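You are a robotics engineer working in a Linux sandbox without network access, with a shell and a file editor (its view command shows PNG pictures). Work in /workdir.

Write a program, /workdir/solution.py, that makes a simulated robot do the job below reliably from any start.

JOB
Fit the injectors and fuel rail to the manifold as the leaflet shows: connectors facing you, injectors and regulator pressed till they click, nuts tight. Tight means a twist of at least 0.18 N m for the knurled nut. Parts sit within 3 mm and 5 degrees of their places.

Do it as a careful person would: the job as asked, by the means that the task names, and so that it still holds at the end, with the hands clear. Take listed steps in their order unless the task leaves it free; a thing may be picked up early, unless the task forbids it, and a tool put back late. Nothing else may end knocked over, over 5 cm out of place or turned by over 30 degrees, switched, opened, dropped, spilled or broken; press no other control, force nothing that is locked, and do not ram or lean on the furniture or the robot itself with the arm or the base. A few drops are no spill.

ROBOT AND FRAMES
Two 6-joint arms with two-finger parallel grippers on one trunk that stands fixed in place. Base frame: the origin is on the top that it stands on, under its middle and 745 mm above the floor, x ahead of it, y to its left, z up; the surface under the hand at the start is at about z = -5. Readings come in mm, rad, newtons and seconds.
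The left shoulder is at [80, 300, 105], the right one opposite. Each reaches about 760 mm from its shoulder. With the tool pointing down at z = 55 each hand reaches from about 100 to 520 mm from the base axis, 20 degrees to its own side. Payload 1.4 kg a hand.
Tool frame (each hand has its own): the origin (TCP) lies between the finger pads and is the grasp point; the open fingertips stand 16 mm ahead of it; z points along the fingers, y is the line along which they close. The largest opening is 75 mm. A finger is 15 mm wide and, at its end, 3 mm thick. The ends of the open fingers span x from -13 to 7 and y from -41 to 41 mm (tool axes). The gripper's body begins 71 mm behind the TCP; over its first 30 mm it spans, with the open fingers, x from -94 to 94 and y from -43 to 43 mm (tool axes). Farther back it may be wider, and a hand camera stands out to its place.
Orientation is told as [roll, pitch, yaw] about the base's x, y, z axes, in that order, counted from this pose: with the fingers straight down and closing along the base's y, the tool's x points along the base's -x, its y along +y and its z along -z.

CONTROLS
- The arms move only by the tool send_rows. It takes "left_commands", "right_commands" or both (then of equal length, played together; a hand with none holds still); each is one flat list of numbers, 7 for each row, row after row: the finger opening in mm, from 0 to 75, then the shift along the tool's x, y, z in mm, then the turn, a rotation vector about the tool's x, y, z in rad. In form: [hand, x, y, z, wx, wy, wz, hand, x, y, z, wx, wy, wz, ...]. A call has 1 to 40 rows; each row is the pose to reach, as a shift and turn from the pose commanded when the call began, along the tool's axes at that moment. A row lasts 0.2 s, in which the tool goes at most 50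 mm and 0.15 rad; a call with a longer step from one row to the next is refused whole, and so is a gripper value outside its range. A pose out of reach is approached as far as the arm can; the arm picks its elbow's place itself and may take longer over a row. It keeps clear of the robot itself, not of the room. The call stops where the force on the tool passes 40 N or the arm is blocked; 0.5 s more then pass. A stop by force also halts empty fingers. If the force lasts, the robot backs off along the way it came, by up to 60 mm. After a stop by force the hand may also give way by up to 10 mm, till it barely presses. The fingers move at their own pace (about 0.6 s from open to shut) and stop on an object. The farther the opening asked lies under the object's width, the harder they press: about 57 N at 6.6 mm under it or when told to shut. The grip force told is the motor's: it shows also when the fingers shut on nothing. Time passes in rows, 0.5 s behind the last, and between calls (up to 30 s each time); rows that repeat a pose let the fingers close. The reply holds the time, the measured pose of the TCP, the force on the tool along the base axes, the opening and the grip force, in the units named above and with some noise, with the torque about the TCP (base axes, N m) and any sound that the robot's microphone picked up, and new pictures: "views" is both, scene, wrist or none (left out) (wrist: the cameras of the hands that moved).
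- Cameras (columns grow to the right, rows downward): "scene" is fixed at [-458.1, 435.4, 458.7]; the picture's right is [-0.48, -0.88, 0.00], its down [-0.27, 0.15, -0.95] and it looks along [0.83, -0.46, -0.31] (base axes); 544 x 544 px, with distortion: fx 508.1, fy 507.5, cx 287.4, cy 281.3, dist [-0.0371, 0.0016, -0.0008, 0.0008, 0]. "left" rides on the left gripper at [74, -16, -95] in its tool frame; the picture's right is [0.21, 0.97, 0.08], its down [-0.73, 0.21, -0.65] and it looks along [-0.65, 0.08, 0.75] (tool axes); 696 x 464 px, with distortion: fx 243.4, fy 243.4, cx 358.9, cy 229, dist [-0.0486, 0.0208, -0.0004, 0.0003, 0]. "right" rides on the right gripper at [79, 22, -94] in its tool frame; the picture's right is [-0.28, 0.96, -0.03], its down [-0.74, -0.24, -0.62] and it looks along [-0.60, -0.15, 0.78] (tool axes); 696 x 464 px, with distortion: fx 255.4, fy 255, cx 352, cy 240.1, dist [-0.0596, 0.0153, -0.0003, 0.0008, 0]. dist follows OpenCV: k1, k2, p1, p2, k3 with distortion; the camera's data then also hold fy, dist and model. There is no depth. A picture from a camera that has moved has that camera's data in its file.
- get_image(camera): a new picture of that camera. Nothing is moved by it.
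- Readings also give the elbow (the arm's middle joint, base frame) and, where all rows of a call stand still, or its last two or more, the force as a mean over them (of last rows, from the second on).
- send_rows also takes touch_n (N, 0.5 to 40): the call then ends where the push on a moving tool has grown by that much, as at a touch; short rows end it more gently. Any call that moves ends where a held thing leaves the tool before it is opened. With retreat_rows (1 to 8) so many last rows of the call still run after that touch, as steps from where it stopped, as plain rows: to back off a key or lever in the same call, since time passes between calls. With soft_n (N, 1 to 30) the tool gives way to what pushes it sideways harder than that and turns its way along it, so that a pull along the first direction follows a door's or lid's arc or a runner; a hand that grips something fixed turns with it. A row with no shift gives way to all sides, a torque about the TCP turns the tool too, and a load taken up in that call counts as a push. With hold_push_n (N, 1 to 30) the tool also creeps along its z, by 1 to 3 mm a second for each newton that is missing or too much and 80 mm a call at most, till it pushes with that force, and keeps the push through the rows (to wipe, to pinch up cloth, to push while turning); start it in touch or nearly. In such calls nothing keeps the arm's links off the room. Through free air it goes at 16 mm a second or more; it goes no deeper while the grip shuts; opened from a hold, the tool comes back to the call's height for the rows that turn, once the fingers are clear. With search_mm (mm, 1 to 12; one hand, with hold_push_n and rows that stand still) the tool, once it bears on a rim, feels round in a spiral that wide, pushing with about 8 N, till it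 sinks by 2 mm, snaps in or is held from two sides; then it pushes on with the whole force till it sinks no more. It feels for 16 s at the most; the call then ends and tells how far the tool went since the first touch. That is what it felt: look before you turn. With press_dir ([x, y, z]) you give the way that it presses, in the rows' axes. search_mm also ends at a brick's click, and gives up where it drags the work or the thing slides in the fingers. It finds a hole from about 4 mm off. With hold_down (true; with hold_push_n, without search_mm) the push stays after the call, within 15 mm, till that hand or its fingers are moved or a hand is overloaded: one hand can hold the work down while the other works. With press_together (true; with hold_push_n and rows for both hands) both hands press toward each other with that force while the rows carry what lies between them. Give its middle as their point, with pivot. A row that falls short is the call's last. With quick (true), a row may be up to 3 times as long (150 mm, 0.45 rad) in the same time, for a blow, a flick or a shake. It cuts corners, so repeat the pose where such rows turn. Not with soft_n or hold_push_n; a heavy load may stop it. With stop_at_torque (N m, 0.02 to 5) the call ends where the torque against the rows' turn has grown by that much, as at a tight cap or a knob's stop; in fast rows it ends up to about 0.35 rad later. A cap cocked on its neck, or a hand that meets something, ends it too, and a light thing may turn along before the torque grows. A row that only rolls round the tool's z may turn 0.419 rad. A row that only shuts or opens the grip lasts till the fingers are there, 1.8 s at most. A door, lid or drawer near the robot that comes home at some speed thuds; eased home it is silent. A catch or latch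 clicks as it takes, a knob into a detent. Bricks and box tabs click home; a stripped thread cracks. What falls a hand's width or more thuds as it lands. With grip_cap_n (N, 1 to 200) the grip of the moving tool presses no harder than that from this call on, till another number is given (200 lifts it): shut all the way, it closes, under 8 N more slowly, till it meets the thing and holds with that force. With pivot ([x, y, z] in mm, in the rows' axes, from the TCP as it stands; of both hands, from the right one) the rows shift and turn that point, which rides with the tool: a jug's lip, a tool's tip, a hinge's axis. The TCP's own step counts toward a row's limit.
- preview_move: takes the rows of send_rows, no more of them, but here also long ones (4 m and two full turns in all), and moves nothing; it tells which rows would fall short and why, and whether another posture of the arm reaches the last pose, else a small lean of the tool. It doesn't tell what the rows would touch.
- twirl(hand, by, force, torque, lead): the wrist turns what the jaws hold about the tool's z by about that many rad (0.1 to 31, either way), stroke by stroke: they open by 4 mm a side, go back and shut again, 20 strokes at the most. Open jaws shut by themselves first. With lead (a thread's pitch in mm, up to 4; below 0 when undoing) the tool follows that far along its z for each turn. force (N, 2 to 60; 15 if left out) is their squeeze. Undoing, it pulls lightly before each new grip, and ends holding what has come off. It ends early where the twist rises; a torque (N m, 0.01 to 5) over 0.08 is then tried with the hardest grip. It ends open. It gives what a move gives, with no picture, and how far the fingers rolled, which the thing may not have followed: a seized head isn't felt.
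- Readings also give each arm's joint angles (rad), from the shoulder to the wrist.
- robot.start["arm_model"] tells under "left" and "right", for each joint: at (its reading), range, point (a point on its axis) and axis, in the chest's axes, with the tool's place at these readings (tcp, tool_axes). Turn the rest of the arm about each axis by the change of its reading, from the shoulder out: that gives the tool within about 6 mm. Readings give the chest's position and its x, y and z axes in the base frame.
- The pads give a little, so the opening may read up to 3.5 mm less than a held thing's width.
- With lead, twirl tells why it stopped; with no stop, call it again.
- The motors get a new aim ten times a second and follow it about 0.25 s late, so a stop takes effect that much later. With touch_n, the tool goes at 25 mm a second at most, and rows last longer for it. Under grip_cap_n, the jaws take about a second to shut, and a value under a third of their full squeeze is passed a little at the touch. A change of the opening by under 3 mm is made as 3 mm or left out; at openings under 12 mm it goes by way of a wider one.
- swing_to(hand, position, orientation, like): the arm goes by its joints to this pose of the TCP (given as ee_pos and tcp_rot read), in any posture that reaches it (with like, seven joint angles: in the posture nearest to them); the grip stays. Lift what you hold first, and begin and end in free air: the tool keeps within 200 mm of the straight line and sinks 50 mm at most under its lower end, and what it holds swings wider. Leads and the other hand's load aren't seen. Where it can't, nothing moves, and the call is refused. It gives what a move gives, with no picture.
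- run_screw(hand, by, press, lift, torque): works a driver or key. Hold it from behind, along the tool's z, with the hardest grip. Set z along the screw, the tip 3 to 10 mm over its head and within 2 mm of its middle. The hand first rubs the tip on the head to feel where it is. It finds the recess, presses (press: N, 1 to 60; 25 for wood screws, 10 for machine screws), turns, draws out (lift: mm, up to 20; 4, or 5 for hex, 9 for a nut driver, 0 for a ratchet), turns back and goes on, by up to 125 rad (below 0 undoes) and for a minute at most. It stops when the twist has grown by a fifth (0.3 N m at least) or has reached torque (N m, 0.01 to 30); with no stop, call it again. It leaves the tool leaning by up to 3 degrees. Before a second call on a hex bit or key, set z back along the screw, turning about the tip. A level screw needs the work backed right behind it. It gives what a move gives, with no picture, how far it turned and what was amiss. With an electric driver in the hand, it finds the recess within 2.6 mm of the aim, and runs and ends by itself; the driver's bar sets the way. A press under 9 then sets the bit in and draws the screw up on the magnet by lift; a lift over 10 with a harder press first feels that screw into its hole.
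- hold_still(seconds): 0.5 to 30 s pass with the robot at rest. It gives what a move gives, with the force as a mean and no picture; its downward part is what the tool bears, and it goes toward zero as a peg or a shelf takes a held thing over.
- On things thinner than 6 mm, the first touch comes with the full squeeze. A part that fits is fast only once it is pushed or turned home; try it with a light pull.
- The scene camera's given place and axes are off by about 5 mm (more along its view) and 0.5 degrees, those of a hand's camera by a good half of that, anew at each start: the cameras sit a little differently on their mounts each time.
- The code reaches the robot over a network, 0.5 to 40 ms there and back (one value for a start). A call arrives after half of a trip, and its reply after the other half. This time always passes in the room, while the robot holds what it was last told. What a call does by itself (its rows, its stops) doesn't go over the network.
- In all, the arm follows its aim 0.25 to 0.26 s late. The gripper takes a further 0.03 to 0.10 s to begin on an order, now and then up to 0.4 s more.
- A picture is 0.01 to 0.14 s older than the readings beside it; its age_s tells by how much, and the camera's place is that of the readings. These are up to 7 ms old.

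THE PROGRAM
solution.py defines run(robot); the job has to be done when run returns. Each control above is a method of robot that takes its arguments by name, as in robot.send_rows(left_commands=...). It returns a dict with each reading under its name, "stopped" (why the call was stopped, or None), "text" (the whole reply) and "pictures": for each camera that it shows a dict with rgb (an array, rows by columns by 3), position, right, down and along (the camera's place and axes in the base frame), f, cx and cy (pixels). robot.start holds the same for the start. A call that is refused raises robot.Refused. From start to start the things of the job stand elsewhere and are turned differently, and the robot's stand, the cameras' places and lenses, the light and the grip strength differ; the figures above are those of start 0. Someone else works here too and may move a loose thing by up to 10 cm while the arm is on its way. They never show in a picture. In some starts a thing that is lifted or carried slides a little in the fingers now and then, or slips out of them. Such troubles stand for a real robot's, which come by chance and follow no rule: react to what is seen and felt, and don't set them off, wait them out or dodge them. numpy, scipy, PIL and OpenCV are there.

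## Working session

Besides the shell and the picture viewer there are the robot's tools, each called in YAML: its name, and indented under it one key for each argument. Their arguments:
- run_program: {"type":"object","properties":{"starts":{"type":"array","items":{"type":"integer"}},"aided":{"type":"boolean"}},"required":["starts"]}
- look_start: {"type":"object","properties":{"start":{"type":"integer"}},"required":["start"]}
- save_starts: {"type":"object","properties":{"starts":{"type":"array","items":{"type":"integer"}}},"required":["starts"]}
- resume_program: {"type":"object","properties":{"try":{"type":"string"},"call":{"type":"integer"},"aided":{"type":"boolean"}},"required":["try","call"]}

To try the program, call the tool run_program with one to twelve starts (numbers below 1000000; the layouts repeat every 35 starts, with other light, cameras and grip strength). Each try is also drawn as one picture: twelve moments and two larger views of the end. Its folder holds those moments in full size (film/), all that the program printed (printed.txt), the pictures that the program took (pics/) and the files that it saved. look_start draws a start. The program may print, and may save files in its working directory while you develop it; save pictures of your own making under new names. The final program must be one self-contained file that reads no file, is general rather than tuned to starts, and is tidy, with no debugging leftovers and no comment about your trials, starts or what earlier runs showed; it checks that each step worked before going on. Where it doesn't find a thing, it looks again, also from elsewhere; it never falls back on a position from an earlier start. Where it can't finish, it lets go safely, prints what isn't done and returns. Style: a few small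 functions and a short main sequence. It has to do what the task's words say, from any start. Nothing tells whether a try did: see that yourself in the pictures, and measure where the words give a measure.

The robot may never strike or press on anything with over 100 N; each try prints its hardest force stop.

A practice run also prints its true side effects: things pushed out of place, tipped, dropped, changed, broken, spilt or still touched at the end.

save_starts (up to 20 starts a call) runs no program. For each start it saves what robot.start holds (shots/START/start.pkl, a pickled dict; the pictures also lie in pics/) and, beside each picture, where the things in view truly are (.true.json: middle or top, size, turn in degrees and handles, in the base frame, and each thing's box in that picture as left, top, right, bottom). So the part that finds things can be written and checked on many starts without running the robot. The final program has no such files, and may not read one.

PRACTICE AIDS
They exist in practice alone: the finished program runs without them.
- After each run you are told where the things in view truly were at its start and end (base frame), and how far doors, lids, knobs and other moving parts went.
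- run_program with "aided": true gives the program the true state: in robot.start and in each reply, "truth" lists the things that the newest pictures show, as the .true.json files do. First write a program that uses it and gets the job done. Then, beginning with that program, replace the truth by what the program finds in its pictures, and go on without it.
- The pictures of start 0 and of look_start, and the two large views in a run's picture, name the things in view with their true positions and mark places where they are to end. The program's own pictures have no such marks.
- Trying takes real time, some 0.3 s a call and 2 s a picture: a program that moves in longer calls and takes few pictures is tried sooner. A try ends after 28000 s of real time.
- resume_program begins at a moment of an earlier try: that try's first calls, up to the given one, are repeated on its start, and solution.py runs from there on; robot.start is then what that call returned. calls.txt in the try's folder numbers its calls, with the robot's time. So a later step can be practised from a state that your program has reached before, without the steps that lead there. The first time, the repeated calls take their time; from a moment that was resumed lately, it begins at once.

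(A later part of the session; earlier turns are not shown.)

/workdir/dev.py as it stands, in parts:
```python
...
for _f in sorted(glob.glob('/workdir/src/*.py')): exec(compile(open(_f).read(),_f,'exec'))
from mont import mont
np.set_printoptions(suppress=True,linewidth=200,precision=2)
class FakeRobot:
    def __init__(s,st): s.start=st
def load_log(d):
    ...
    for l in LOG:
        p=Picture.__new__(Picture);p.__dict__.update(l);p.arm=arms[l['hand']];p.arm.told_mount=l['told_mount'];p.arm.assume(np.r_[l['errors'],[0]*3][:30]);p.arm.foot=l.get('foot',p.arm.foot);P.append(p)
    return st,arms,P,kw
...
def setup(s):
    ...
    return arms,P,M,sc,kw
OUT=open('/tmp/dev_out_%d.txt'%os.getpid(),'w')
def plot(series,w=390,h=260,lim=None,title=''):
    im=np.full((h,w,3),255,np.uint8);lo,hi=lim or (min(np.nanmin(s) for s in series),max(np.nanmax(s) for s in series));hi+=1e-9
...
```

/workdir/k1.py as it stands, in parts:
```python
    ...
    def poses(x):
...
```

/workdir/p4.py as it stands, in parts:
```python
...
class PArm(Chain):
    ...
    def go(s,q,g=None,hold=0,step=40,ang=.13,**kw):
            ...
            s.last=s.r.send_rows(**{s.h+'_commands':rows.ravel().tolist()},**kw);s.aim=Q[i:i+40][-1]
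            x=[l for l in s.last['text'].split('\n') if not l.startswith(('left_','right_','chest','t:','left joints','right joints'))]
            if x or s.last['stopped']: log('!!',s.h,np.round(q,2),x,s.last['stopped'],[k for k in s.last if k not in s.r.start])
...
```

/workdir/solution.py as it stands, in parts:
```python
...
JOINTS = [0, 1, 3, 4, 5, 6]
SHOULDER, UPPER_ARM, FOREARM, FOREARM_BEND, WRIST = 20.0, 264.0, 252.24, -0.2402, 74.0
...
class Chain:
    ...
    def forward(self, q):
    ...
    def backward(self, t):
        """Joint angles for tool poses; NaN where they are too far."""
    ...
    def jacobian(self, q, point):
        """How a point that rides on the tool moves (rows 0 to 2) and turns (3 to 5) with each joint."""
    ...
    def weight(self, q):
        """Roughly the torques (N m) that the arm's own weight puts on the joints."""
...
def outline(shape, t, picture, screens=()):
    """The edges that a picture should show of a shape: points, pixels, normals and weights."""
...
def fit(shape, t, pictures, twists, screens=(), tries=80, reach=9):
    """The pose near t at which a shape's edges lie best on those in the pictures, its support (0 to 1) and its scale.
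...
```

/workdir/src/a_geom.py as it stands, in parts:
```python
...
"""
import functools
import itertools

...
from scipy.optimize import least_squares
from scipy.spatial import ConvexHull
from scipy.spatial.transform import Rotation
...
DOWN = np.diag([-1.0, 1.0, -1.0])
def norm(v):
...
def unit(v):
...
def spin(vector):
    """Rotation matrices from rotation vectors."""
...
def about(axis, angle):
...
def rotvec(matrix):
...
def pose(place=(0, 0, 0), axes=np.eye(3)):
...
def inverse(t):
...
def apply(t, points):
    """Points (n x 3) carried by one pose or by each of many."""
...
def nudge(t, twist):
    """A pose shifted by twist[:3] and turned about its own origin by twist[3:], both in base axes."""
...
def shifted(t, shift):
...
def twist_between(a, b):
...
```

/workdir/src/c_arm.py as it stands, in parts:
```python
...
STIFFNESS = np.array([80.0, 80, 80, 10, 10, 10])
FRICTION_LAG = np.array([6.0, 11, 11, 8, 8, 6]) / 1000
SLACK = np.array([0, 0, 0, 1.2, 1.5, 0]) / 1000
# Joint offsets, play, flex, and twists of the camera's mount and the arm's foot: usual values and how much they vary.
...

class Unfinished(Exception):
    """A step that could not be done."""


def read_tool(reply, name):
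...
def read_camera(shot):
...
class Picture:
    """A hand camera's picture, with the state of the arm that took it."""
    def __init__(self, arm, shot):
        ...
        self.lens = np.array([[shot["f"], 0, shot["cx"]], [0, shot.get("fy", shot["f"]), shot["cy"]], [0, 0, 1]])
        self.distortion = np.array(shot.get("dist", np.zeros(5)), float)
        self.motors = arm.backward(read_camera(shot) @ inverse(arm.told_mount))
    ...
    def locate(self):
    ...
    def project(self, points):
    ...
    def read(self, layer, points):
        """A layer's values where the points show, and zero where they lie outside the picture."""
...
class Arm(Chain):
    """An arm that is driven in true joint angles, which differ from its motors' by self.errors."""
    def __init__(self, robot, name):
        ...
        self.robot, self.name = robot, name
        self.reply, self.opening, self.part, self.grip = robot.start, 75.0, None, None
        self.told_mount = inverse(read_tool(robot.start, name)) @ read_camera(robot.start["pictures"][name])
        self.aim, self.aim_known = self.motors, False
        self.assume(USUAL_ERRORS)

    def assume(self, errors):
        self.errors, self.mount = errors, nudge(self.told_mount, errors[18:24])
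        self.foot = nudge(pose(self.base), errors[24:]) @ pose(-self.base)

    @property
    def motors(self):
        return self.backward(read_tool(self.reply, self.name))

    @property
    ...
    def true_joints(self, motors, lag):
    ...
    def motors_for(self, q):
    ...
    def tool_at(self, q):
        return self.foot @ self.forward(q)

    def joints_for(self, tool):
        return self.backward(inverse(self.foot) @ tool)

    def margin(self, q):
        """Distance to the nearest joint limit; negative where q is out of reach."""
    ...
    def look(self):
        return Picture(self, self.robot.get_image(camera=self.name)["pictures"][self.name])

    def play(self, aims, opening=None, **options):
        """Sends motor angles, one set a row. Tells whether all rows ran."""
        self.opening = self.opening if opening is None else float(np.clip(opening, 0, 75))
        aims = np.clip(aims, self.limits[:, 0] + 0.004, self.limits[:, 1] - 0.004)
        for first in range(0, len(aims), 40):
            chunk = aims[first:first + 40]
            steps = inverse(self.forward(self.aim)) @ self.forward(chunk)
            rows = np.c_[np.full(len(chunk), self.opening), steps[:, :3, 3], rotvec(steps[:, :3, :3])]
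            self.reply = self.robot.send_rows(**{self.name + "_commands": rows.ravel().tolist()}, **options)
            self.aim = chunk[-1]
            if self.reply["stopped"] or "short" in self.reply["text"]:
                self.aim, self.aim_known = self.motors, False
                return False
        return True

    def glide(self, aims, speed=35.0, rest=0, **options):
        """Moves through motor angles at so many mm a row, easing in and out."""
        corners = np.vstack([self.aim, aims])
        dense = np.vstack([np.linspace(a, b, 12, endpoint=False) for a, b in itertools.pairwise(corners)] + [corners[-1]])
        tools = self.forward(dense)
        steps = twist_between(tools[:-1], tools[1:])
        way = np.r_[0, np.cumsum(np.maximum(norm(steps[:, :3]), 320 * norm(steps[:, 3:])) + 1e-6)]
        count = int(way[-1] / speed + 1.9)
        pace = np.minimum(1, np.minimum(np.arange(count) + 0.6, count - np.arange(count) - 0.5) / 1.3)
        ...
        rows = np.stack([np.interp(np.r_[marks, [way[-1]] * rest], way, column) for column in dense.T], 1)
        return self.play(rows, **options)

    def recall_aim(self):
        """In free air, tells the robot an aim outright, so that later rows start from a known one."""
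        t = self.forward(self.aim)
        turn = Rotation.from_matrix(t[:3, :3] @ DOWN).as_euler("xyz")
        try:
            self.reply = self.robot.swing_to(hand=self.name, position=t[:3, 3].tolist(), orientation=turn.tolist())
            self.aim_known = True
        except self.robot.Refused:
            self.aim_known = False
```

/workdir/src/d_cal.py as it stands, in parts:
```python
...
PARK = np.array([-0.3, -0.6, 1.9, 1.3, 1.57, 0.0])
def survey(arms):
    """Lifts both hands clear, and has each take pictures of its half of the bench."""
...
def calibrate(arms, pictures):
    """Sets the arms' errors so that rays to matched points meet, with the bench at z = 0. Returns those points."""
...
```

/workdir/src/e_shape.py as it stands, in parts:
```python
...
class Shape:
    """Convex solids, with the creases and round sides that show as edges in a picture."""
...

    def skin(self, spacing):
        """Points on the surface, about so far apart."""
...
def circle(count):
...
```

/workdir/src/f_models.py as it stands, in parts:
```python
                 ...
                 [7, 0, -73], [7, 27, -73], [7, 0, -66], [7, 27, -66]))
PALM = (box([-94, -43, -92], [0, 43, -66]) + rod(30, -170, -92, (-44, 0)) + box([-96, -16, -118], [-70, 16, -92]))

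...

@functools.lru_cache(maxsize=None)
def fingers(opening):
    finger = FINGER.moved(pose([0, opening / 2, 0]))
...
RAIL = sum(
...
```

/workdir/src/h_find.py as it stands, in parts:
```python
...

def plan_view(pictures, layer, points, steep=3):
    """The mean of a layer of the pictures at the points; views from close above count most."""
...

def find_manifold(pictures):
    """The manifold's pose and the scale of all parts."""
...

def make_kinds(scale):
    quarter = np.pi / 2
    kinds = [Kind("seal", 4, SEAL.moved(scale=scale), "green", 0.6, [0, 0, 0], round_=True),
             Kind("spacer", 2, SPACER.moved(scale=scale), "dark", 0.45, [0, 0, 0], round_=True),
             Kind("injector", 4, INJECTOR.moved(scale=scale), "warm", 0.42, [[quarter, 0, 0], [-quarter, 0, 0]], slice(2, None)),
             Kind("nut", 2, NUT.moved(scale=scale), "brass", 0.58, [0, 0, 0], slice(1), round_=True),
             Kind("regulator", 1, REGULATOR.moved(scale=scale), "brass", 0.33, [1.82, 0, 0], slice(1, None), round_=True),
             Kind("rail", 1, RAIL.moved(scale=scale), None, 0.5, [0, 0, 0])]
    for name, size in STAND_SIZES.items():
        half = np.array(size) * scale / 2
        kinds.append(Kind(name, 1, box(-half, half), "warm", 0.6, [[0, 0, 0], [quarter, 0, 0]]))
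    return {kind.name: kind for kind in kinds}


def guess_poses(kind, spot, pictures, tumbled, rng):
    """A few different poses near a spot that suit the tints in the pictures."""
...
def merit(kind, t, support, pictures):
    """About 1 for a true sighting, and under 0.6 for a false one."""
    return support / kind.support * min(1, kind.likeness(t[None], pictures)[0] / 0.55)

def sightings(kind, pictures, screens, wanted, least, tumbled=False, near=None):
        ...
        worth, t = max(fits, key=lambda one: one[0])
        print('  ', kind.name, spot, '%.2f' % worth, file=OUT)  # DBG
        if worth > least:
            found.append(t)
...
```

```bash
cd /workdir
python3 - <<'E'
s=open('src/c_arm.py').read()
s=s.replace('''FRICTION_LAG = np.array([6.0, 11, 11, 8, 8, 6]) / 1000
''','''FRICTION_LAG, LAG_PER_LOAD = np.array([4, 6, 6, 5, 5, 4.5]) / 1000, 0.00065
''')
s=s.replace('''class Unfinished(Exception):
    """A step that could not be done."""
''','''class Mishap(Exception):
    """A step went wrong, and may be tried again."""
''')
s=s.replace('''        self.reply, self.opening, self.part, self.grip = robot.start, 75.0, None, None
        self.told_mount = inverse(read_tool(robot.start, name)) @ read_camera(robot.start["pictures"][name])
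        self.aim, self.aim_known = self.motors, False
''','''        self.opening, self.part, self.grip = 75.0, None, None
        self.told_mount = inverse(read_tool(robot.start, name)) @ read_camera(robot.start["pictures"][name])
        self.hear(robot.start)
        self.aim, self.aim_known, self.bias = self.motors, False, np.zeros(6)
''')
s=s.replace('''        self.foot = nudge(pose(self.base), errors[24:]) @ pose(-self.base)

    @property
    def motors(self):
        return self.backward(read_tool(self.reply, self.name))
''','''        self.foot, self.trim = nudge(pose(self.base), errors[24:]) @ pose(-self.base), np.eye(4)

    def hear(self, reply):
        """Takes the motors' angles from the coarse joint readings and the finer reading of the tool's place."""
        q = np.array(reply[self.name + "_joint angles"])[JOINTS]
        tool, weights = self.forward(q), np.repeat([0.0055, 1], 3)
        slopes = self.jacobian(q, tool[:3, 3]) * weights[:, None]
        misses = twist_between(tool, read_tool(reply, self.name)) * weights
        self.reply, self.motors = reply, q + np.linalg.solve(slopes.T @ slopes + np.eye(6), slopes.T @ misses)
''')
s=s.replace("return self.foot @ self.forward(q)","return self.trim @ self.foot @ self.forward(q)").replace("self.backward(inverse(self.foot) @ tool)","self.backward(inverse(self.trim @ self.foot) @ tool)")
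i=s.index('    def play(');j=s.index('    def glide(')
s=s[:i]+'''    def play(self, aims, opening=None, **options):
        """Sends motor angles, one set a row, with more rows between those that lie too far apart."""
        self.opening = self.opening if opening is None else float(np.clip(opening, 0, 75))
        if np.isnan(aims).any():
            raise Mishap("a pose is out of reach")
        aims = np.vstack([self.aim, np.clip(aims, self.limits[:, 0] + 0.004, self.limits[:, 1] - 0.004)])
        counts = 1 + (spacing(self.forward(aims)) / 44).astype(int)
        aims = np.vstack([np.linspace(a, b, count + 1)[1:] for a, b, count in zip(aims, aims[1:], counts)])
        for first in range(0, len(aims), 40):
            chunk = aims[first:first + 40]
            steps = inverse(self.forward(self.aim)) @ self.forward(chunk)
            rows = np.c_[np.full(len(chunk), self.opening), steps[:, :3, 3], rotvec(steps[:, :3, :3])]
            self.hear(self.robot.send_rows(**{self.name + "_commands": rows.ravel().tolist()}, **options))
            self.aim = chunk[-1]
            if self.reply["stopped"] or "short" in self.reply["text"]:
                self.aim, self.aim_known = self.motors, False
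                raise Mishap(f"the {self.name} arm stopped: {self.reply['stopped'] or 'a row fell short'}")

'''+s[j:]
s=s.replace('''        tools = self.forward(dense)
        steps = twist_between(tools[:-1], tools[1:])
        way = np.r_[0, np.cumsum(np.maximum(norm(steps[:, :3]), 320 * norm(steps[:, 3:])) + 1e-6)]
''','''        way = np.r_[0, np.cumsum(spacing(self.forward(dense)) + 1e-6)]
''').replace("        return self.play(rows, **options)\n",'''        self.play(rows, **options)

    def lean(self, force, point):
        """How far the aim has to lie beyond the motors for a point on the tool to push with a force."""
        return force @ self.jacobian(self.joints, point)[:3] / STIFFNESS / 1000

    def trace(self, *tools, speed=12.0, lean=0.0, **options):
        """Moves straight through tool poses at so many mm a row, leading each joint by its friction."""
        rows = [self.tool]
        for tool in tools:
            count = int(spacing(np.array([rows[-1], tool]))[0] / speed) + 1
            rows += list(nudge(rows[-1], np.linspace(0, twist_between(rows[-1], tool), count + 1)[1:]))
        wanted = self.motors_for(self.joints_for(np.array(rows)))
        lag = FRICTION_LAG + LAG_PER_LOAD * abs(self.weight(wanted[1:])) - self.errors[6:12]
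        lead = lag * np.tanh((np.diff(wanted, axis=0) * (len(rows) - 1) / 0.0012) ** 3)
        self.play(wanted[1:] + lead + self.bias + np.linspace(0, lean + np.zeros(6), len(rows))[1:], **options)

    def settle(self, tool, tolerance=1.0, point=(0, 0, 12), tries=4, speed=12.0):
        """In free air, brings a point of the tool to within the tolerance of where a pose puts it."""
        for _ in range(tries):
            self.trace(tool, speed=speed)
            miss = apply(self.tool, [point])[0] - apply(tool, [point])[0]
            if norm(miss) < tolerance:
                break
            self.bias = np.clip(self.bias + 0.5 * (self.joints_for(tool) - self.joints), -0.03, 0.03)
        log('    settle', self.name, _ + 1, miss, self.bias * 1000)  # DBG
        return norm(miss)

    def set_jaws(self, opening, force=200):
        self.play([self.aim], opening, grip_cap_n=force)
''')
i=s.index('    def recall_aim(')
s=s[:i]+'''    def recall_aim(self):
        """In free air, tells the robot an aim outright, so that later rows start from a known one."""
        t = self.forward(self.aim)
        turn = Rotation.from_matrix(t[:3, :3] @ DOWN).as_euler("xyz")
        with contextlib.suppress(self.robot.Refused):
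            self.hear(self.robot.swing_to(hand=self.name, position=t[:3, 3].tolist(), orientation=turn.tolist()))
            self.aim_known = True
'''
open('src/c_arm.py','w').write(s)
s=open('src/a_geom.py').read()
s=s.replace("import functools\n","import contextlib\nimport functools\n").replace("from scipy.spatial import","from scipy.sparse.csgraph import dijkstra\nfrom scipy.spatial import")
s+='''

def spacing(poses):
    """How far successive poses lie apart, with a turn counted as the robot's rows count it."""
    steps = twist_between(poses[:-1], poses[1:])
    return np.maximum(norm(steps[:, :3]), 330 * norm(steps[:, 3:]))
'''
open('src/a_geom.py','w').write(s)
s=open('src/d_cal.py').read().replace("Unfinished","Mishap");open('src/d_cal.py','w').write(s)
s=open('src/f_models.py').read().replace("rod(30, -170, -92, (-44, 0))","rod(30, -195, -92, (-44, 0))");open('src/f_models.py','w').write(s)
E
cat > src/i_move.py <<'E'


# ---------------------------------------------------------------- keeping clear

LEVERS = np.array([400, 450, 400, 230, 180, 130])


@functools.lru_cache(maxsize=None)
def hand_balls(opening):
    """Points on the gripper, each with the room that it needs."""
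    coarse, fine = FINGER.skin(9), FINGER.skin(3)
    finger = np.vstack([fine[fine[:, 2] > -10], coarse[coarse[:, 2] <= -10]]) + [0, opening / 2, 0]
    points = np.vstack([finger, finger * [1, -1, 1], PALM.skin(14)])
    return np.c_[points, np.clip(0.05 * (norm(points - 16 * Z) - 20), 0, 5)]


def balls(arm, q, opening, load=np.zeros((0, 3))):
    """Centres and radii of balls that cover a load, the hand, its camera and, last, the arm."""
    tool, joints, axes = arm.links(q)
    camera = np.c_[np.linspace([-20, 0, -125], apply(arm.mount, [-12 * Z])[0], 5), [10, 10, 10, 12, 20]]
    hand = np.vstack([np.c_[load, np.zeros(len(load))], hand_balls(round(opening)), camera])
    shoulder, elbow, wrist, centre = np.moveaxis(joints[..., 1:5, :], -2, 0)
    links = [centre - 58 * arm.side * axes[..., 4, :], wrist, 0.75 * wrist + 0.25 * elbow, 0.45 * wrist + 0.55 * elbow,
             elbow, 0.7 * elbow + 0.3 * shoulder]
    centres = np.concatenate([apply(tool, hand[:, :3]), np.stack(links, -2)], -2)
    return apply(arm.trim @ arm.foot, centres), np.r_[hand[:, 3], 40, 40, 42, 50, 60, 42]


def arm_shape(arm, q):
    """The room that an arm takes up, with some to spare."""
    centres, radii = balls(arm, q, arm.opening)
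    ball = np.vstack([circle(8), 0.6 * circle(4) + 0.9 * Z, 0.6 * circle(4) - 0.9 * Z])
    shape = fingers(round(arm.width)) + PALM + (arm.part.kind.shape.moved(arm.grip) if arm.part else Shape())
    return shape.moved(arm.tool_at(q)) + Shape([centre + 1.25 * radius * ball for centre, radius in zip(centres[-11:], radii[-11:])])


def clearance(arm, q, opening, solid, load=np.zeros((0, 3)), most=25):
    """For each posture, how far the arm stays from the solid and from its own upper arm, and how far above the bench."""
    centres, radii = balls(arm, q, opening, load)
    gaps = np.concatenate([solid.gap(centres[:, :-11], most + 5), solid.gap(centres[:, -11:], most + 60)], 1) - radii
    shoulder, elbow = np.moveaxis(arm.links(q)[1][:, 1:3, None], 1, 0)
    ahead, way = centres[:, -7::-12] - shoulder, unit(elbow - shoulder)
    own = norm(ahead - np.clip((ahead * way).sum(-1), 0, UPPER_ARM)[..., None] * way) - 62
    return np.minimum(gaps.min(1), own.min(1)), (centres[..., 2] - radii).min(1)


def route(arm, goal, opening, solid, load):
    """Postures by which the arm gets to a goal, keeping the more clear the farther it is from both ends."""
    ends, rng = np.array([arm.joints, goal]), np.random.default_rng(0)
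    end_gaps, end_heights = clearance(arm, ends, opening, solid, load)

    def free(q):
        away = np.maximum(norm((q[:, None] - ends) * LEVERS) - 50, 0)
        gaps, heights = clearance(arm, q, opening, solid, load)
        return ((gaps >= np.minimum(22, (np.minimum(0.7 * end_gaps - 0.5, np.minimum(end_gaps - 0.5, 10)) + 0.12 * away).min(1)))
                & (heights >= np.minimum(85, (end_heights - 8 + 0.25 * away).min(1))))

    centres = np.vstack([ends, ends.mean(0)])
    rises = np.zeros((3, 6))
    rises[:, 1:3] = np.linalg.pinv(arm.jacobian(centres, arm.forward(centres)[:, :3, 3])[:, :3, 1:3], rcond=0.08)[..., 2]
    for spread in (0.0004, 0.0015, 0.003):
        nodes = (centres + rng.uniform(20, 260, (25, 3, 1)) * (rises + spread * rng.normal(size=(25, 3, 6)))).reshape(-1, 6)
        nodes = np.clip(np.vstack([nodes, PARK]), *(arm.limits.T + arm.errors[:6] + [[0.03], [-0.03]]))
        nodes = np.vstack([ends, nodes[free(nodes)]])
        lengths, tested = norm((nodes[:, None] - nodes) * LEVERS) + 60, set()
        while len(tested) < 150 and (before := dijkstra(lengths, indices=0, return_predecessors=True)[1])[1] >= 0:
            path = [1]
            while path[0]:
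                path.insert(0, before[path[0]])
            for a, b in set(itertools.pairwise(path)) - tested:
                tested.add((a, b))
                if not free(np.linspace(nodes[a], nodes[b], int(lengths[a, b] / 16))).all():
                    lengths[a, b] = lengths[b, a] = 0
                    break
            else:
                return nodes[path[1:]]
    raise Mishap(f"the {arm.name} arm finds no free way")


def viewpoint(arm, points, solid, screens, other_eyes=(), seed=0):
    """A posture from which the arm's camera sees the points well, from another side than the other eyes."""
    rng, middle, count = np.random.default_rng(seed), points.mean(0), 30000
    ways = unit(rng.normal(size=(count, 3)) * [1, 1, 0.6] + 0.9 * Z)
    distances = rng.uniform(150, 300, count) + 0.3 * norm(points - middle).max()
    right = unit(np.cross(ways, rng.normal(size=(count, 3))))
    axes = np.stack([right, np.cross(right, ways), -ways], -1) @ spin(rng.normal(size=(count, 3)) * [0.12, 0.25, 0] - 0.3 * X)
    q = arm.joints_for(pose(middle + distances[:, None] * ways, axes) @ inverse(arm.mount))
    costs = distances / 120 + norm((q - arm.joints) * LEVERS) / 1200
    for eye in other_eyes:
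        costs += 2 * (ways @ unit(eye - middle)) ** 2
    order = np.flatnonzero((arm.margin(q) > 0.05) & (ways[:, 2] > 0.3))
    order = order[np.argsort(costs[order])]
    for batch in np.array_split(order[:2000], 10):
        gaps, heights = clearance(arm, q[batch], arm.opening, solid) if len(batch) else (0, 0)
        batch = batch[(gaps >= 25) & (heights > 50)][:25] if len(batch) else batch
        if len(batch):
            eyes = middle + distances[batch, None] * ways[batch]
            hidden = [sum(screens, Shape()).hides(eye, points).mean() for eye in eyes]
            return q[batch[np.argmin(costs[batch] + 3 * np.array(hidden))]]
    return None
E
cat > src/j_bench.py <<'E'


# ---------------------------------------------------------------- what stands where

class Thing:
    def __init__(self, kind, t):
        self.kind, self.pose, self.fitted = kind, t, False

    @property
    def shape(self):
        return self.kind.shape.moved(self.pose)

    @property
    def middle(self):
        return apply(self.pose, [self.kind.middle])[0]


class Bench:
    """The arms, and all that is known of the things round them."""

    def __init__(self, arms):
        pictures = survey(arms)
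        points = calibrate(arms, pictures)
        self.arms, self.things = arms, []
        self.manifold, support, self.scale = find_manifold(pictures)
        if support < 0.3:
            raise Mishap("the manifold was not found")
        balance_colours(arms, pictures, self.manifold, self.scale)
        self.kinds, self.block = make_kinds(self.scale), MANIFOLD.moved(scale=self.scale)
        self.fixed = [self.block.moved(self.manifold), find_leaflet(points, self.manifold), find_neighbours(pictures), TRUNK]
        self.take_stock(pictures)
        for p in pictures: keep(p, 'cal')  # DBG

    def site(self, at, z):
        """The pose at a place of the manifold's drawing."""
        return self.manifold @ pose(self.scale * np.array([*at, z]))

    def other(self, arm):
        return self.arms[arm is self.arms[0]]

    def screens(self, *but):
        held = [arm.part for arm in self.arms]
        return self.fixed + [thing.shape for thing in self.things if thing not in [*but, *held]]

    def solid(self, arm, *but):
        """All that an arm has to keep clear of."""
        return sum(self.screens(*but), arm_shape(self.other(arm), self.other(arm).joints))

    def take_stock(self, pictures, near=None):
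        """Looks for the things that are missing: first for clear sightings, then for fainter and tumbled ones."""
        for least, tumbled in (0.8, False), (0.7, False), (0.68, True), (0.6, False), (0.58, True):
            for kind in self.kinds.values():
                wanted = kind.count - sum(thing.kind is kind for thing in self.things)
                if wanted and kind.name == "rail":
                    self.things += [Thing(kind, t) for t, support in find_rail(pictures, kind.shape, self.scale, self.screens())[:1]
                                    if support > least * kind.support]
                elif wanted:
                    self.things += [Thing(kind, t) for t in sightings(kind, pictures, self.screens(), wanted, least, tumbled, near)]
        log('stock', *[f'{t.kind.name}{t.middle.round()}' for t in self.things])  # DBG

    def travel(self, arm, goal, opening=None):
        """Takes an arm and its load to a posture, round whatever is in the way."""
        arm.trim, arm.bias = np.eye(4), arm.bias * bool(arm.part)
        if not arm.aim_known:
            arm.recall_aim()
        load = apply(arm.grip, arm.part.kind.shape.skin(7)) if arm.part else np.zeros((0, 3))
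        postures = route(arm, goal, max(arm.width, opening or 0), self.solid(arm), load)
        log('  travel', arm.name, len(postures), goal)  # DBG
        arm.glide(arm.motors_for(postures) + arm.bias, speed=30 if arm.part else 40, rest=1, opening=opening)

    def park(self, arm):
        if norm((arm.aim - PARK) * LEVERS) > 30:
            self.travel(arm, arm.true_joints(PARK, 0))

    def view(self, arm, points, but=(), other_eyes=(), seed=0):
        """Has an arm take a picture of the points, if it can get a sight of them. Returns a list."""
        solid = self.solid(arm)
        goal = viewpoint(arm, points, solid, [self.solid(arm, *but) if but else solid], other_eyes, seed)
        if goal is None:
            return []
        self.travel(arm, goal)
        return [arm.look()]

    def register(self, picture):
        """Corrects a picture's pose, and for now its arm's, by where it shows the manifold."""
        other = self.other(picture.arm)
        screens = self.screens()[len(self.fixed):] + [arm_shape(other, other.joints)]
        twists = leeway(self.manifold, 1.0, 0.004, picture.eye)
        seen, support, _ = fit(self.block, self.manifold, [picture], twists, screens, 16, 6)
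        log('    register', picture.arm.name, '%.2f' % support, twist_between(picture.tool, self.manifold @ inverse(seen) @ picture.tool) * [1, 1, 1, 1e3, 1e3, 1e3])  # DBG
        if support > 0.25:
            picture.arm.trim = self.manifold @ inverse(seen) @ picture.arm.trim
            picture.locate()
        return picture

    def refit(self, thing, pictures, shift=2.0, tumbled=False):
        """Brings a thing's pose up to date, and tells whether the pictures show it near there."""
        screens = self.screens(thing)
        t, support, _ = fit(thing.kind.shape, thing.pose, pictures, thing.kind.leeway(thing.pose, shift, tumbled), screens, 40, 12)
        worth = merit(thing.kind, t, support, pictures)
        log('    refit', thing.kind.name, '%.2f %.2f' % (support, worth), twist_between(thing.pose, t) * [1, 1, 1, 57, 57, 57])  # DBG
        snap('refit', thing.kind, t, pictures, screens)  # DBG
        if worth > 0.45:
            thing.pose = t
        return worth > 0.45

    def find_again(self, thing):
        """Forgets a thing that is not where it was, and looks for it nearby and then everywhere."""
        self.things.remove(thing)
        count, place, pictures = len(self.things), thing.middle * [1, 1, 0], []
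        for arm in sorted(self.arms, key=lambda arm: norm(arm.base - place)):
            self.park(self.other(arm))
            for seed in range(3):
                pictures += self.view(arm, place + 10 * Z + 100 * circle(12), other_eyes=[p.eye for p in pictures], seed=seed)
            self.take_stock(pictures, place)
            if len(self.things) > count:
                return
        raise Mishap(f"a {thing.kind.name} is lost")
E
cat > src/k_grip.py <<'E'


# ---------------------------------------------------------------- taking and carrying

# Holds of each kind: the point gripped, how far ahead of the TCP it lies, the width there and a cost.
HOLDS = {"seal": [((0, 0, 4.5), 16, 20, 0)],
         "spacer": [((0, 0, 54), 8, 18.8, 0)],
         "injector": [((0, 0, 76.5), 9, 12, 0), ((0, 0, 28), 9, 19, 0.7)],
         "nut": [((0, 0, 5.5), 16, 25.6, 0)],
         "regulator": [((0, 0, 37), 9, 31.4, 0), ((0, 0, 41), 10, 31.4, 0.3), ((0, 0, 27), 6, 40, 1.5)],
         "rail": [((0, y, 23), 8, 17.6, abs(y + 10) / 30) for y in (-10, 15, -35)]}
SQUEEZE = {"seal": 10, "spacer": 35, "injector": 45, "nut": 25, "regulator": 45, "rail": 200}
PITCHES, YAWS, HOVER = np.radians(np.arange(-112.5, 113, 7.5)), np.radians(np.arange(0, 360, 7.5)), 40


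class Grips:
    """All the tool poses, in a thing's own frame, in which the fingers may close on it: by hold, pitch and yaw."""

    def __init__(self, kind, scale):
        points, depths, widths, costs = map(np.array, zip(*HOLDS[kind.name]))
        turns = pose(axes=about(Z, YAWS) @ about(Y, PITCHES[:, None]) @ DOWN)
        self.tools = pose(scale * points)[:, None, None] @ turns @ pose(-depths[:, None] * Z)[:, None, None]
        self.widths = scale * widths
        self.openings = self.widths + 12
        fits = [kind.shape.gap(apply(tools, hand_balls(round(width + 1.5))[:, :3]), 1).min(-1) > 0
                for tools, width in zip(self.tools, self.widths)]
        flat = kind.name in ("seal", "nut", "rail")
        self.costs = np.where(fits, costs[:, None, None] + (3 if flat else 0.4) * PITCHES[:, None] ** 2, np.inf)


grips_for = functools.lru_cache(maxsize=None)(Grips)


def tool_costs(arm, tools, opening, solid, lift, wanted=True):
    """How awkward it is to come down to each tool pose from so far above; infinite where it can't be done."""
    q = arm.joints_for(shifted(tools, np.array([0, 0.2, 0.55, 1]).reshape(-1, *[1] * (tools.ndim - 1)) * lift * Z))
    margins = arm.margin(q).min(0)
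    lowest = apply(tools, np.vstack((fingers(round(opening)) + PALM).solids))[..., 2].min(-1)
    costs = np.where((margins > 0.025) & (lowest > 1.2) & wanted, 4 * np.maximum(0.2 - margins, 0), np.inf)
    costs += 2 * np.nan_to_num(np.maximum(0.7 - q[0, ..., 2], 0))
    for level in q:
        for batch in np.array_split(np.argwhere(np.isfinite(costs)), 1 + np.isfinite(costs).sum() // 300):
            if len(batch):
                gaps, heights = clearance(arm, level[tuple(batch.T)], opening, solid, most=6)
                costs[tuple(batch.T)] += np.where((gaps > 0.8) & (heights > 1), 0.04 * np.maximum(6 - gaps, 0) ** 2, np.inf)
    return costs


def yaw_costs(kind, exact):
    """The cost of putting a thing down turned about its axis, by yaw at taking and yaw at putting."""
    turns = abs((YAWS - YAWS[:, None] + np.pi) % (2 * np.pi) - np.pi)
    return 0 * turns if kind.round else np.where(turns < 0.01, 0, np.inf) if exact else 0.3 * turns


class Transfer:
    """The ways in which one arm can take a thing from where it lies."""

    def __init__(self, bench, arm, thing, start):
        self.arm, self.kind, self.grips = arm, thing.kind, grips_for(thing.kind, bench.scale)
        other = bench.other(arm)
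        self.solid = sum(bench.screens(thing), arm_shape(other, other.true_joints(PARK, 0)))
        self.taking = self.costs(start, HOVER, np.isfinite(self.grips.costs)) + self.grips.costs

    def costs(self, t, lift, wanted):
        tools = t @ self.grips.tools
        wanted = wanted & (abs(tools[..., 2, 1]) < 0.45)
        return 4 * abs(tools[..., 2, 1]) + [tool_costs(self.arm, tools[k], opening, self.solid, lift, wanted[k])
                                            for k, opening in enumerate(self.grips.openings)]

    def to(self, place, lift, exact):
        """The cheapest way to a place: cost, arm, number of the hold, tool in the thing's frame, and the thing's pose there."""
        turning = yaw_costs(self.kind, exact)
        putting = self.costs(place, lift, np.isfinite((self.taking[..., None] + turning).min(-2)))
        total = self.taking[..., None] + turning + putting[..., None, :]
        hold, pitch, taken, put = np.unravel_index(total.argmin(), total.shape)
        tools = self.grips.tools[hold, pitch]
        return total.min(), self.arm, hold, tools[taken], place @ tools[put] @ inverse(tools[taken])


def cheapest(transfers, place, lift, exact):
    return min((transfer.to(place, lift, exact) for transfer in transfers), key=lambda way: way[0])


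def free_places(bench, thing, rng):
    """Resting poses on the bench with room round them, the roomiest and handiest first."""
    spots = rng.uniform([150, -420, 0], [420, 420, 0], (600, 3))
    rests = np.array(thing.kind.rests)[rng.integers(len(thing.kind.rests), size=600)]
    places = pose(spots, about(Z, rng.uniform(-np.pi, np.pi, 600))) @ rests
    room = sum(bench.screens(thing), Shape()).gap(apply(places, thing.kind.shape.skin(10)), 50).min(1)
    return places[[k for k in np.argsort(abs(spots[:, 1]) / 12 - room) if room[k] > 12]]


def plan(bench, thing, place, lift, rng):
    """A way to the place or, failing that, to a spot on the bench from which there is one. Tells which it is."""
    transfers, exact = [Transfer(bench, arm, thing, thing.pose) for arm in bench.arms], thing.kind.name == "rail"
    best = cheapest(transfers, place, lift, exact) if place is not None else (np.inf,)
    least, direct, tried = best[0] - 2.5, True, 0
    for spot in free_places(bench, thing, rng)[:60] if least > 1.5 else []:
        there = cheapest(transfers, spot, HOVER, True)
        if there[0] < least:
            on = [Transfer(bench, arm, thing, there[4]) for arm in bench.arms] if place is not None else []
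            cost, tried = there[0] + (min(cheapest(on, place, lift, exact)[0], 20) if on else 0), tried + 1
            if cost < least:
                least, best, direct = cost, there, False
            if tried >= (6 if least < 20 else 20):
                break
    if np.isinf(best[0]):
        raise Mishap(f"no hand can take the {thing.kind.name}")
    log('plan', thing.kind.name, thing.middle, 'direct' if direct else 'relay', '%.2f' % best[0], best[1].name, 'hold', best[2], 'pitch %.0f' % np.degrees(np.arctan2(best[3][2, 0], -best[3][2, 2])), best[4][:3, 3])  # DBG
    return direct, *best[1:]


class Moved(Mishap):
    """A thing is not where it was."""


def take(bench, arm, thing, hold, tool, lift=HOVER):
    """Looks at a thing from just above it, grips it and lifts it."""
    grips, expected = grips_for(thing.kind, bench.scale), thing.pose
    bench.park(bench.other(arm))
    bench.travel(arm, arm.joints_for(shifted(thing.pose @ tool, HOVER * Z)), grips.openings[hold])
    if not bench.refit(thing, [arm.look()]):
        raise Moved(f"the {thing.kind.name} is gone")
    if norm((thing.pose @ tool - expected @ tool)[:3, 3]) > 5:
        raise Mishap(f"the {thing.kind.name} has shifted")
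    arm.settle(shifted(thing.pose @ tool, 14 * Z), 1.5)
    arm.settle(thing.pose @ tool, 1.2, tries=3, speed=5)
    arm.set_jaws(0, SQUEEZE[thing.kind.name])
    log('  grip', thing.kind.name, 'width', arm.width, 'of %.1f' % grips.widths[hold], arm.reply[arm.name + '_finger_force'])  # DBG
    if not -5.5 < arm.width - grips.widths[hold] < 3:
        arm.set_jaws(grips.openings[hold])
        arm.trace(shifted(arm.tool, HOVER * Z))
        raise Mishap(f"the fingers missed the {thing.kind.name}")
    slid = (inverse(arm.tool) @ thing.pose @ tool)[:3, 3] * [1, 0, 1]
    arm.part, arm.grip = thing, shifted(inverse(tool), slid)
    if lift:
        arm.trace(shifted(arm.tool, lift * Z), speed=10)


def let_go(arm, lift=HOVER):
    arm.part.pose, arm.part = arm.tool @ arm.grip, None
    arm.trace(arm.tool)
    arm.set_jaws(arm.width + 13)
    arm.bias = np.zeros(6)
    arm.trace(shifted(arm.tool, lift * Z), speed=10)


def sight(bench, arm, slide=2.5):
    """Measures with both cameras how a thing that is held over the manifold sits in the hand."""
    kind, pictures = arm.part.kind, [bench.register(hand.look()) for hand in bench.arms]
    screens = bench.screens() + [(fingers(round(arm.width)) + PALM).moved(arm.tool)]
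    t, pads = arm.tool @ arm.grip, apply(arm.tool, [10 * Z])[0]
    twists = leeway(t, [slide, 0.8, slide], [0.012, 0.025 * slide, 0.012], pads, arm.tool[:3, :3])
    t, support, _ = fit(kind.shape, t, pictures, twists, screens, 60, 12)
    log('    sight', kind.name, '%.2f' % support, (twist_between(arm.tool @ arm.grip, t).reshape(2, 3) @ arm.tool[:3, :3] * [[1], [57]]).ravel())  # DBG
    snap('sight', kind, t, pictures, screens)  # DBG
    if support > 0.4 * kind.support:
        arm.grip = inverse(arm.tool) @ t


def bring(bench, thing, place, lift, rng):
    """Carries a thing to so far above a place, by way of the bench if need be. Returns the arm and the pose to reach."""
    for _ in range(4):
        direct, arm, hold, tool, goal = plan(bench, thing, place, lift, rng)
        take(bench, arm, thing, hold, tool)
        bench.travel(arm, arm.joints_for(shifted(goal @ tool, (lift if direct else HOVER) * Z)))
        if direct:
            return arm, goal
        arm.settle(shifted(goal @ inverse(arm.grip), 8 * Z), 2)
        arm.trace(shifted(goal @ inverse(arm.grip), -1.5 * Z), speed=3)
        let_go(arm)
        thing.pose = goal
        if place is None:
            return arm, goal
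    raise Mishap(f"the {thing.kind.name} can't be brought to its place")
E
python3 - <<'E'
s=open('/workdir/src/e_shape.py').read()
s=s.replace("    def skin(self, spacing):","    @functools.lru_cache(maxsize=None)\n    def skin(self, spacing):")
open('/workdir/src/e_shape.py','w').write(s)
s=open('/workdir/src/h_find.py').read()
i=s.index('def make_kinds(');j=s.index('def guess_poses(')
s=s[:i]+'''def make_kinds(scale):
    upright, lying = [0, 0, 0], [np.pi / 2, 0, 0]
    stands = [Kind(name, 1, box(-np.array(size) * scale / 2, np.array(size) * scale / 2), "warm", 0.6, [upright, lying])
              for name, size in STAND_SIZES.items()]
    kinds = [Kind("rail", 1, RAIL.moved(scale=scale), None, 0.42, upright),
             Kind("seal", 4, SEAL.moved(scale=scale), "green", 0.6, upright, round_=True),
             *stands,
             Kind("injector", 4, INJECTOR.moved(scale=scale), "warm", 0.42, [lying, np.negative(lying)], slice(2, None)),
             Kind("regulator", 1, REGULATOR.moved(scale=scale), "brass", 0.33, [1.82, 0, 0], slice(1, None), round_=True),
             Kind("nut", 2, NUT.moved(scale=scale), "brass", 0.58, upright, slice(1), round_=True),
             Kind("spacer", 2, SPACER.moved(scale=scale), "dark", 0.45, upright, round_=True)]
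    return {kind.name: kind for kind in kinds}


'''+s[j:]
s=s.replace("    return support / kind.support * min(1, kind.likeness(t[None], pictures)[0] / 0.55)","    return support / kind.support * (min(1, kind.likeness(t[None], pictures)[0] / 0.55) if kind.tint else 1)")
s=s.replace("        print('  ', kind.name, spot, '%.2f' % worth, file=OUT)  # DBG\n","        if worth > .45: log('  ', kind.name, spot, '%.2f' % worth)  # DBG\n")
open('/workdir/src/h_find.py','w').write(s)
E
cat > dbg.py <<'E'

import pickle,time,os,base64,zlib,traceback
OUT=open('out.txt','w');CALLS=[0,0.0];T0=time.time();NS=[0];os.makedirs('s',exist_ok=True)
def log(*a): print('%d %.0f'%tuple(CALLS),*a,file=OUT,flush=True)
np.set_printoptions(suppress=True,linewidth=200,precision=2)
def slim(r): return {k:v for k,v in r.items() if k!='pictures'}
def pack(p,tag='',**kw): return dict(tag=tag,hand=p.arm.name,errors=p.arm.errors.copy(),foot=p.arm.foot,told_mount=p.arm.told_mount,gains=getattr(p.arm,'gains',None),jpg=cv2.imencode('.jpg',p.rgb,[1,97,cv2.IMWRITE_JPEG_SAMPLING_FACTOR,cv2.IMWRITE_JPEG_SAMPLING_FACTOR_444])[1],**{k:v for k,v in p.__dict__.items() if k in('opening','lens','distortion','motors','lag','pose','tool','joints')},**kw)
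LOG=[]
def keep(p,tag,**kw): LOG.append(pack(p,tag,**kw));return p
def dump(robot,**kw): pickle.dump((slim(robot.start),LOG,kw),open('log.pkl','wb'))
def vcrop(p,c,size,out=330,up=Z,gain=1.):
    z=unit(c-p.eye);x=unit(np.cross(z,up));y=np.cross(z,x);g=np.linspace(-size/2,size/2,out);U,V=np.meshgrid(g,g)
    uv=p.project(c+U[...,None]*x+V[...,None]*y).astype(np.float32);im=cv2.remap(p.rgb[...,::-1],uv[...,0],uv[...,1],cv2.INTER_CUBIC)
    if gain!=1: im=(255*(im/255.)**(1/gain)).astype(np.uint8)
    def f(P):
        d=np.asarray(P,float)-p.eye;d=d*(norm(c-p.eye)/(d@z))[...,None];return (np.stack([d@x,d@y],-1)/size+.5)*(out-1)
    return im,f
def snap(tag,kind,t,pictures,screens=()):
    ims=[];c=apply(t,[(kind.skin.min(0)+kind.skin.max(0))/2])[0]
    for p in pictures[:4]:
        im,f=vcrop(p,c,2*kind.radius+40,520 if kind.name=='rail' else 260,up=Z+.01*X,gain=1.2)
        for u in f(outline(kind.shape,t,p,screens)[0]): cv2.circle(im,tuple((np.clip(u,-999,999)*16).astype(int)),10,(255,0,255),-1,cv2.LINE_AA,4)
        cv2.putText(im,'%d %s %s'%(CALLS[0],tag,p.arm.name[0]),(3,14),0,.5,(0,255,255),1,cv2.LINE_AA);ims.append(im)
    if ims: cv2.imwrite('s/%04d_%s.jpg'%(CALLS[0],tag),np.hstack(ims))
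    if KEEP: pickle.dump((kind.name,t,[pack(p) for p in pictures]),open('s/%04d_%s.pkl'%(CALLS[0],tag),'wb'))
KEEP=True
STD=('t:','left_','right_','chest ','left joints','right joints')
class Spy:
    def __init__(s,robot): s.r=robot;s.start=robot.start;s.Refused=robot.Refused;s.truth=[]
    def __getattr__(s,n):
        f=getattr(s.r,n)
        def g(**k):
            try: r=f(**k)
            except s.Refused as e: log('!! refused',n,e);raise
            CALLS[0]+=1;CALLS[1]=r.get('t',CALLS[1]);s.truth=r.get('truth') or s.truth
            x=[l for l in r['text'].split('\n') if l and not l.startswith(STD)]
            if (x or r.get('stopped')) and n!='get_image': log('!!',n,r.get('stopped'),' | '.join(x)[:400])
            return r
        return g
def save_state(b,tag=''):
    S=dict(call=CALLS[0],manifold=b.manifold,scale=b.scale,fixed=[f.solids for f in b.fixed[1:3]],things=[(t.kind.name,{k:v for k,v in t.__dict__.items() if k!='kind'}) for t in b.things],
           arms=[dict({k:v for k,v in a.__dict__.items() if k not in('robot','reply','part')},part=b.things.index(a.part) if a.part else None,reply={k:v for k,v in a.reply.items() if k.startswith(('left_','right_'))}) for a in b.arms])
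    pickle.dump(S,open('s/%04d_state.pkl'%CALLS[0],'wb'));log('== state',tag,'cpu %.0f real %.0f'%(time.process_time(),time.time()-T0))
def load_state(S,robot):
    b=Bench.__new__(Bench);b.manifold,b.scale=S['manifold'],S['scale'];b.kinds=make_kinds(b.scale);b.block=MANIFOLD.moved(scale=b.scale)
    b.fixed=[b.block.moved(b.manifold),*map(Shape,S['fixed']),TRUNK];b.things=[];b.arms=[];CALLS[0]=S['call']
    for n,d in S['things']: t=Thing(b.kinds[n],d['pose']);t.__dict__.update(d);b.things.append(t)
    for d in S['arms']:
        a=Arm.__new__(Arm);a.__dict__.update(d);a.robot=robot;a.part=None if d['part'] is None else b.things[d['part']];b.arms.append(a)
        if robot: a.hear(robot.start)
    return b
E
cat > build.py <<'E'
# build.py [probe.py [state.pkl]] -> solution.py ; no args: final (DBG lines stripped)
import sys,glob,base64,zlib
s=''.join(open(f).read() for f in sorted(glob.glob('/workdir/src/*.py')))
if len(sys.argv)==1: s=''.join(l for l in s.splitlines(True) if not l.rstrip().endswith('# DBG'))
else:
    s+=open('/workdir/dbg.py').read()
    s+='STATE=%s\n'%('pickle.loads(zlib.decompress(base64.b64decode(%r)))'%base64.b64encode(zlib.compress(open(sys.argv[2],'rb').read())) if len(sys.argv)>2 else None)
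    s+=open(sys.argv[1]).read()
open('/workdir/solution.py','w').write(s);compile(s,'solution.py','exec');print(len(s.splitlines()),'lines')
E
python3 - <<'E'
s=open('/workdir/dev.py').read()
s=s.replace("from mont import mont\n","from mont import mont\n_d=os.getcwd();os.makedirs('/tmp/dev',exist_ok=True);os.chdir('/tmp/dev');exec(compile(open('/workdir/dbg.py').read(),'dbg.py','exec'));os.chdir(_d);OUT=sys.stdout\ndef snap(*a,**k): pass\n")
s=s.replace("OUT=open('/tmp/dev_out_%d.txt'%os.getpid(),'w')\n","")
s=s.replace("p=Picture.__new__(Picture);p.__dict__.update(l);p.arm=arms[l['hand']];","p=unpack(l,arms[l['hand']]);")
s+='''def unpack(l,arm):
    p=Picture.__new__(Picture);p.__dict__.update(l);p.arm=arm
    if 'jpg' in l: p.rgb=cv2.imdecode(l['jpg'],1)
    return p
def fake_bench(s):
    arms,P,M,sc,kw=setup(s);b=Bench.__new__(Bench);b.arms=list(arms.values());b.manifold,b.scale=M,sc;b.kinds=make_kinds(sc);b.block=MANIFOLD.moved(scale=sc)
    b.fixed=[b.block.moved(M),find_leaflet(kw['pts'],M),find_neighbours(P),TRUNK];b.things=[Thing(b.kinds[n],t) for n,f in pickle.load(open(f'sv/f{s}.pkl','rb')).items() for t in f]
    for a in b.arms: a.aim=a.motors=PARK.copy();a.aim_known=True;a.bias=np.zeros(6);a.reply={a.name+'_gripper_width':0.}
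    return b
'''
open('/workdir/dev.py','w').write(s)
E
cat > t2.py <<'E'
from dev import *
for s in map(int,sys.argv[1:]):
    b=fake_bench(s);rng=np.random.default_rng(0);print('=====',s)
    for n,sites,z,lift in(('seal',PORTS,-4,25),('spacer',STUDS,4,105),('injector',PORTS,-5,25),('rail',[(0,0)],64.5,45),('nut',STUDS,90,20),('regulator',[SOCKET],105,20)):
        for at in sites:
            P=b.site(at,z);th=min((t for t in b.things if t.kind.name==n and not t.fitted),key=lambda t:-t.middle[1]);t0=time.time()
            try:
              for k in range(3):
                d,arm,hold,tool,goal=plan(b,th,P,lift,rng)
                q1=arm.joints_for(shifted(th.pose@tool,HOVER*Z));q2=arm.joints_for(shifted(goal@tool,(lift if d else HOVER)*Z));t1=time.time()
                r1=route(arm,q1,30,b.solid(arm),np.zeros((0,3)));arm.aim=arm.motors=arm.motors_for(q1)
                r2=route(arm,q2,20,b.solid(arm,th),apply(inverse(tool),th.kind.shape.skin(7)));t2=time.time();th.pose=goal;arm.aim=arm.motors=arm.motors_for(q2)
                if d:
                    o=b.other(arm);v=viewpoint(o,apply(shifted(goal,lift*Z),th.kind.shape.skin(7)),b.solid(o),[b.solid(o,th)],[(arm.tool@arm.mount)[:3,3]]);c=apply(shifted(goal,lift*Z),[th.kind.middle])[0]
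                    e=(o.tool_at(v)@o.mount)[:3,3]-c if v is not None else Z
                    print('      routes',len(r1),len(r2),'view d %.0f ang %.0f'%(norm(e),np.degrees(np.arccos(unit(e)@unit((arm.tool@arm.mount)[:3,3]-c)))),'t %.1f %.1f %.1f'%(t1-t0,t2-t1,time.time()-t2))
                arm.aim=arm.motors=PARK
                if d: break
            except Mishap as e: print('   MISHAP',e);th.pose=P
            for a in b.arms: a.aim=a.motors=PARK
            th.fitted=True
E
timeout 560 python3 t2.py 3
```

```text
===== 3
0 0 plan seal [148.49 363.35   3.83] relay 0.03 left hold 0 pitch 0 [214.   38.6   0. ]
0 0 plan seal [214.36  38.52   4.41] relay 0.00 left hold 0 pitch 0 [198.61  44.82   0.  ]
0 0 plan seal [198.57  45.18   4.41] relay 0.00 left hold 0 pitch 0 [179.95  43.42   0.  ]
0 0 plan seal [307.46 237.83   4.59] relay 0.02 left hold 0 pitch 0 [150.11 103.85   0.  ]
0 0 plan seal [149.96 104.18   4.41] relay 0.00 left hold 0 pitch 0 [246.17  70.4    0.  ]
0 0 plan seal [245.93  70.67   4.41] relay 0.00 left hold 0 pitch 0 [254.63  81.66   0.  ]
0 0 plan seal [562.28 236.3    4.87] relay 0.34 left hold 0 pitch 15 [154.77 108.91   0.  ]
0 0 plan seal [154.66 109.25   4.41] relay 0.00 left hold 0 pitch 0 [167.18 119.33   0.  ]
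0 0 plan seal [167.12 119.69   4.41] relay 0.00 left hold 0 pitch 0 [196.31 127.9    0.  ]
0 0 plan seal [489.97 183.48   4.9 ] relay 0.01 left hold 0 pitch 0 [206.4  208.01   0.  ]
0 0 plan seal [206.35 208.37   4.41] relay 0.00 left hold 0 pitch 0 [179.82 194.35   0.  ]
0 0 plan seal [179.61 194.64   4.41] relay 0.00 left hold 0 pitch 0 [216.62 195.74   0.  ]
0 0 plan spacer [ 332.79 -208.72   30.15] direct 0.17 left hold 0 pitch -38 [415.53  64.42  43.71]
      routes 2 2 view d 176 ang 97 t 0.5 0.1 0.2
0 0 plan spacer [ 178.22 -242.56   30.06] direct 0.10 right hold 0 pitch -22 [399.98 -81.05  43.98]
      routes 1 1 view d 179 ang 86 t 0.4 0.1 0.2
0 0 plan injector [406.45 440.44  10.07] direct 1.05 left hold 0 pitch -75 [394.56 103.43  34.88]
      routes 1 2 view d 186 ang 92 t 0.5 0.2 0.2
   MISHAP no hand can take the injector
   MISHAP no hand can take the injector
   MISHAP no hand can take the injector
0 0 plan rail [279.63 -23.78  21.12] direct 0.78 right hold 0 pitch -22 [382.64  -5.52 101.98]
      routes 2 2 view d 198 ang 91 t 0.9 0.6 0.4
0 0 plan nut [ 153.51 -185.51    9.06] direct 0.47 left hold 0 pitch -15 [415.21  64.61 126.49]
      routes 1 2 view d 178 ang 71 t 0.4 0.2 0.2
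0 0 plan nut [ 425.22 -315.26    9.13] direct 0.37 right hold 0 pitch -15 [399.66 -80.86 126.75]
      routes 1 2 view d 189 ang 92 t 0.2 0.1 0.2
0 0 plan regulator [166.45 -41.4   19.44] direct 1.01 left hold 0 pitch -90 [ 366.94 -150.9   141.22]
      routes 1 2 view d 178 ang 99 t 0.9 0.3 0.2
```

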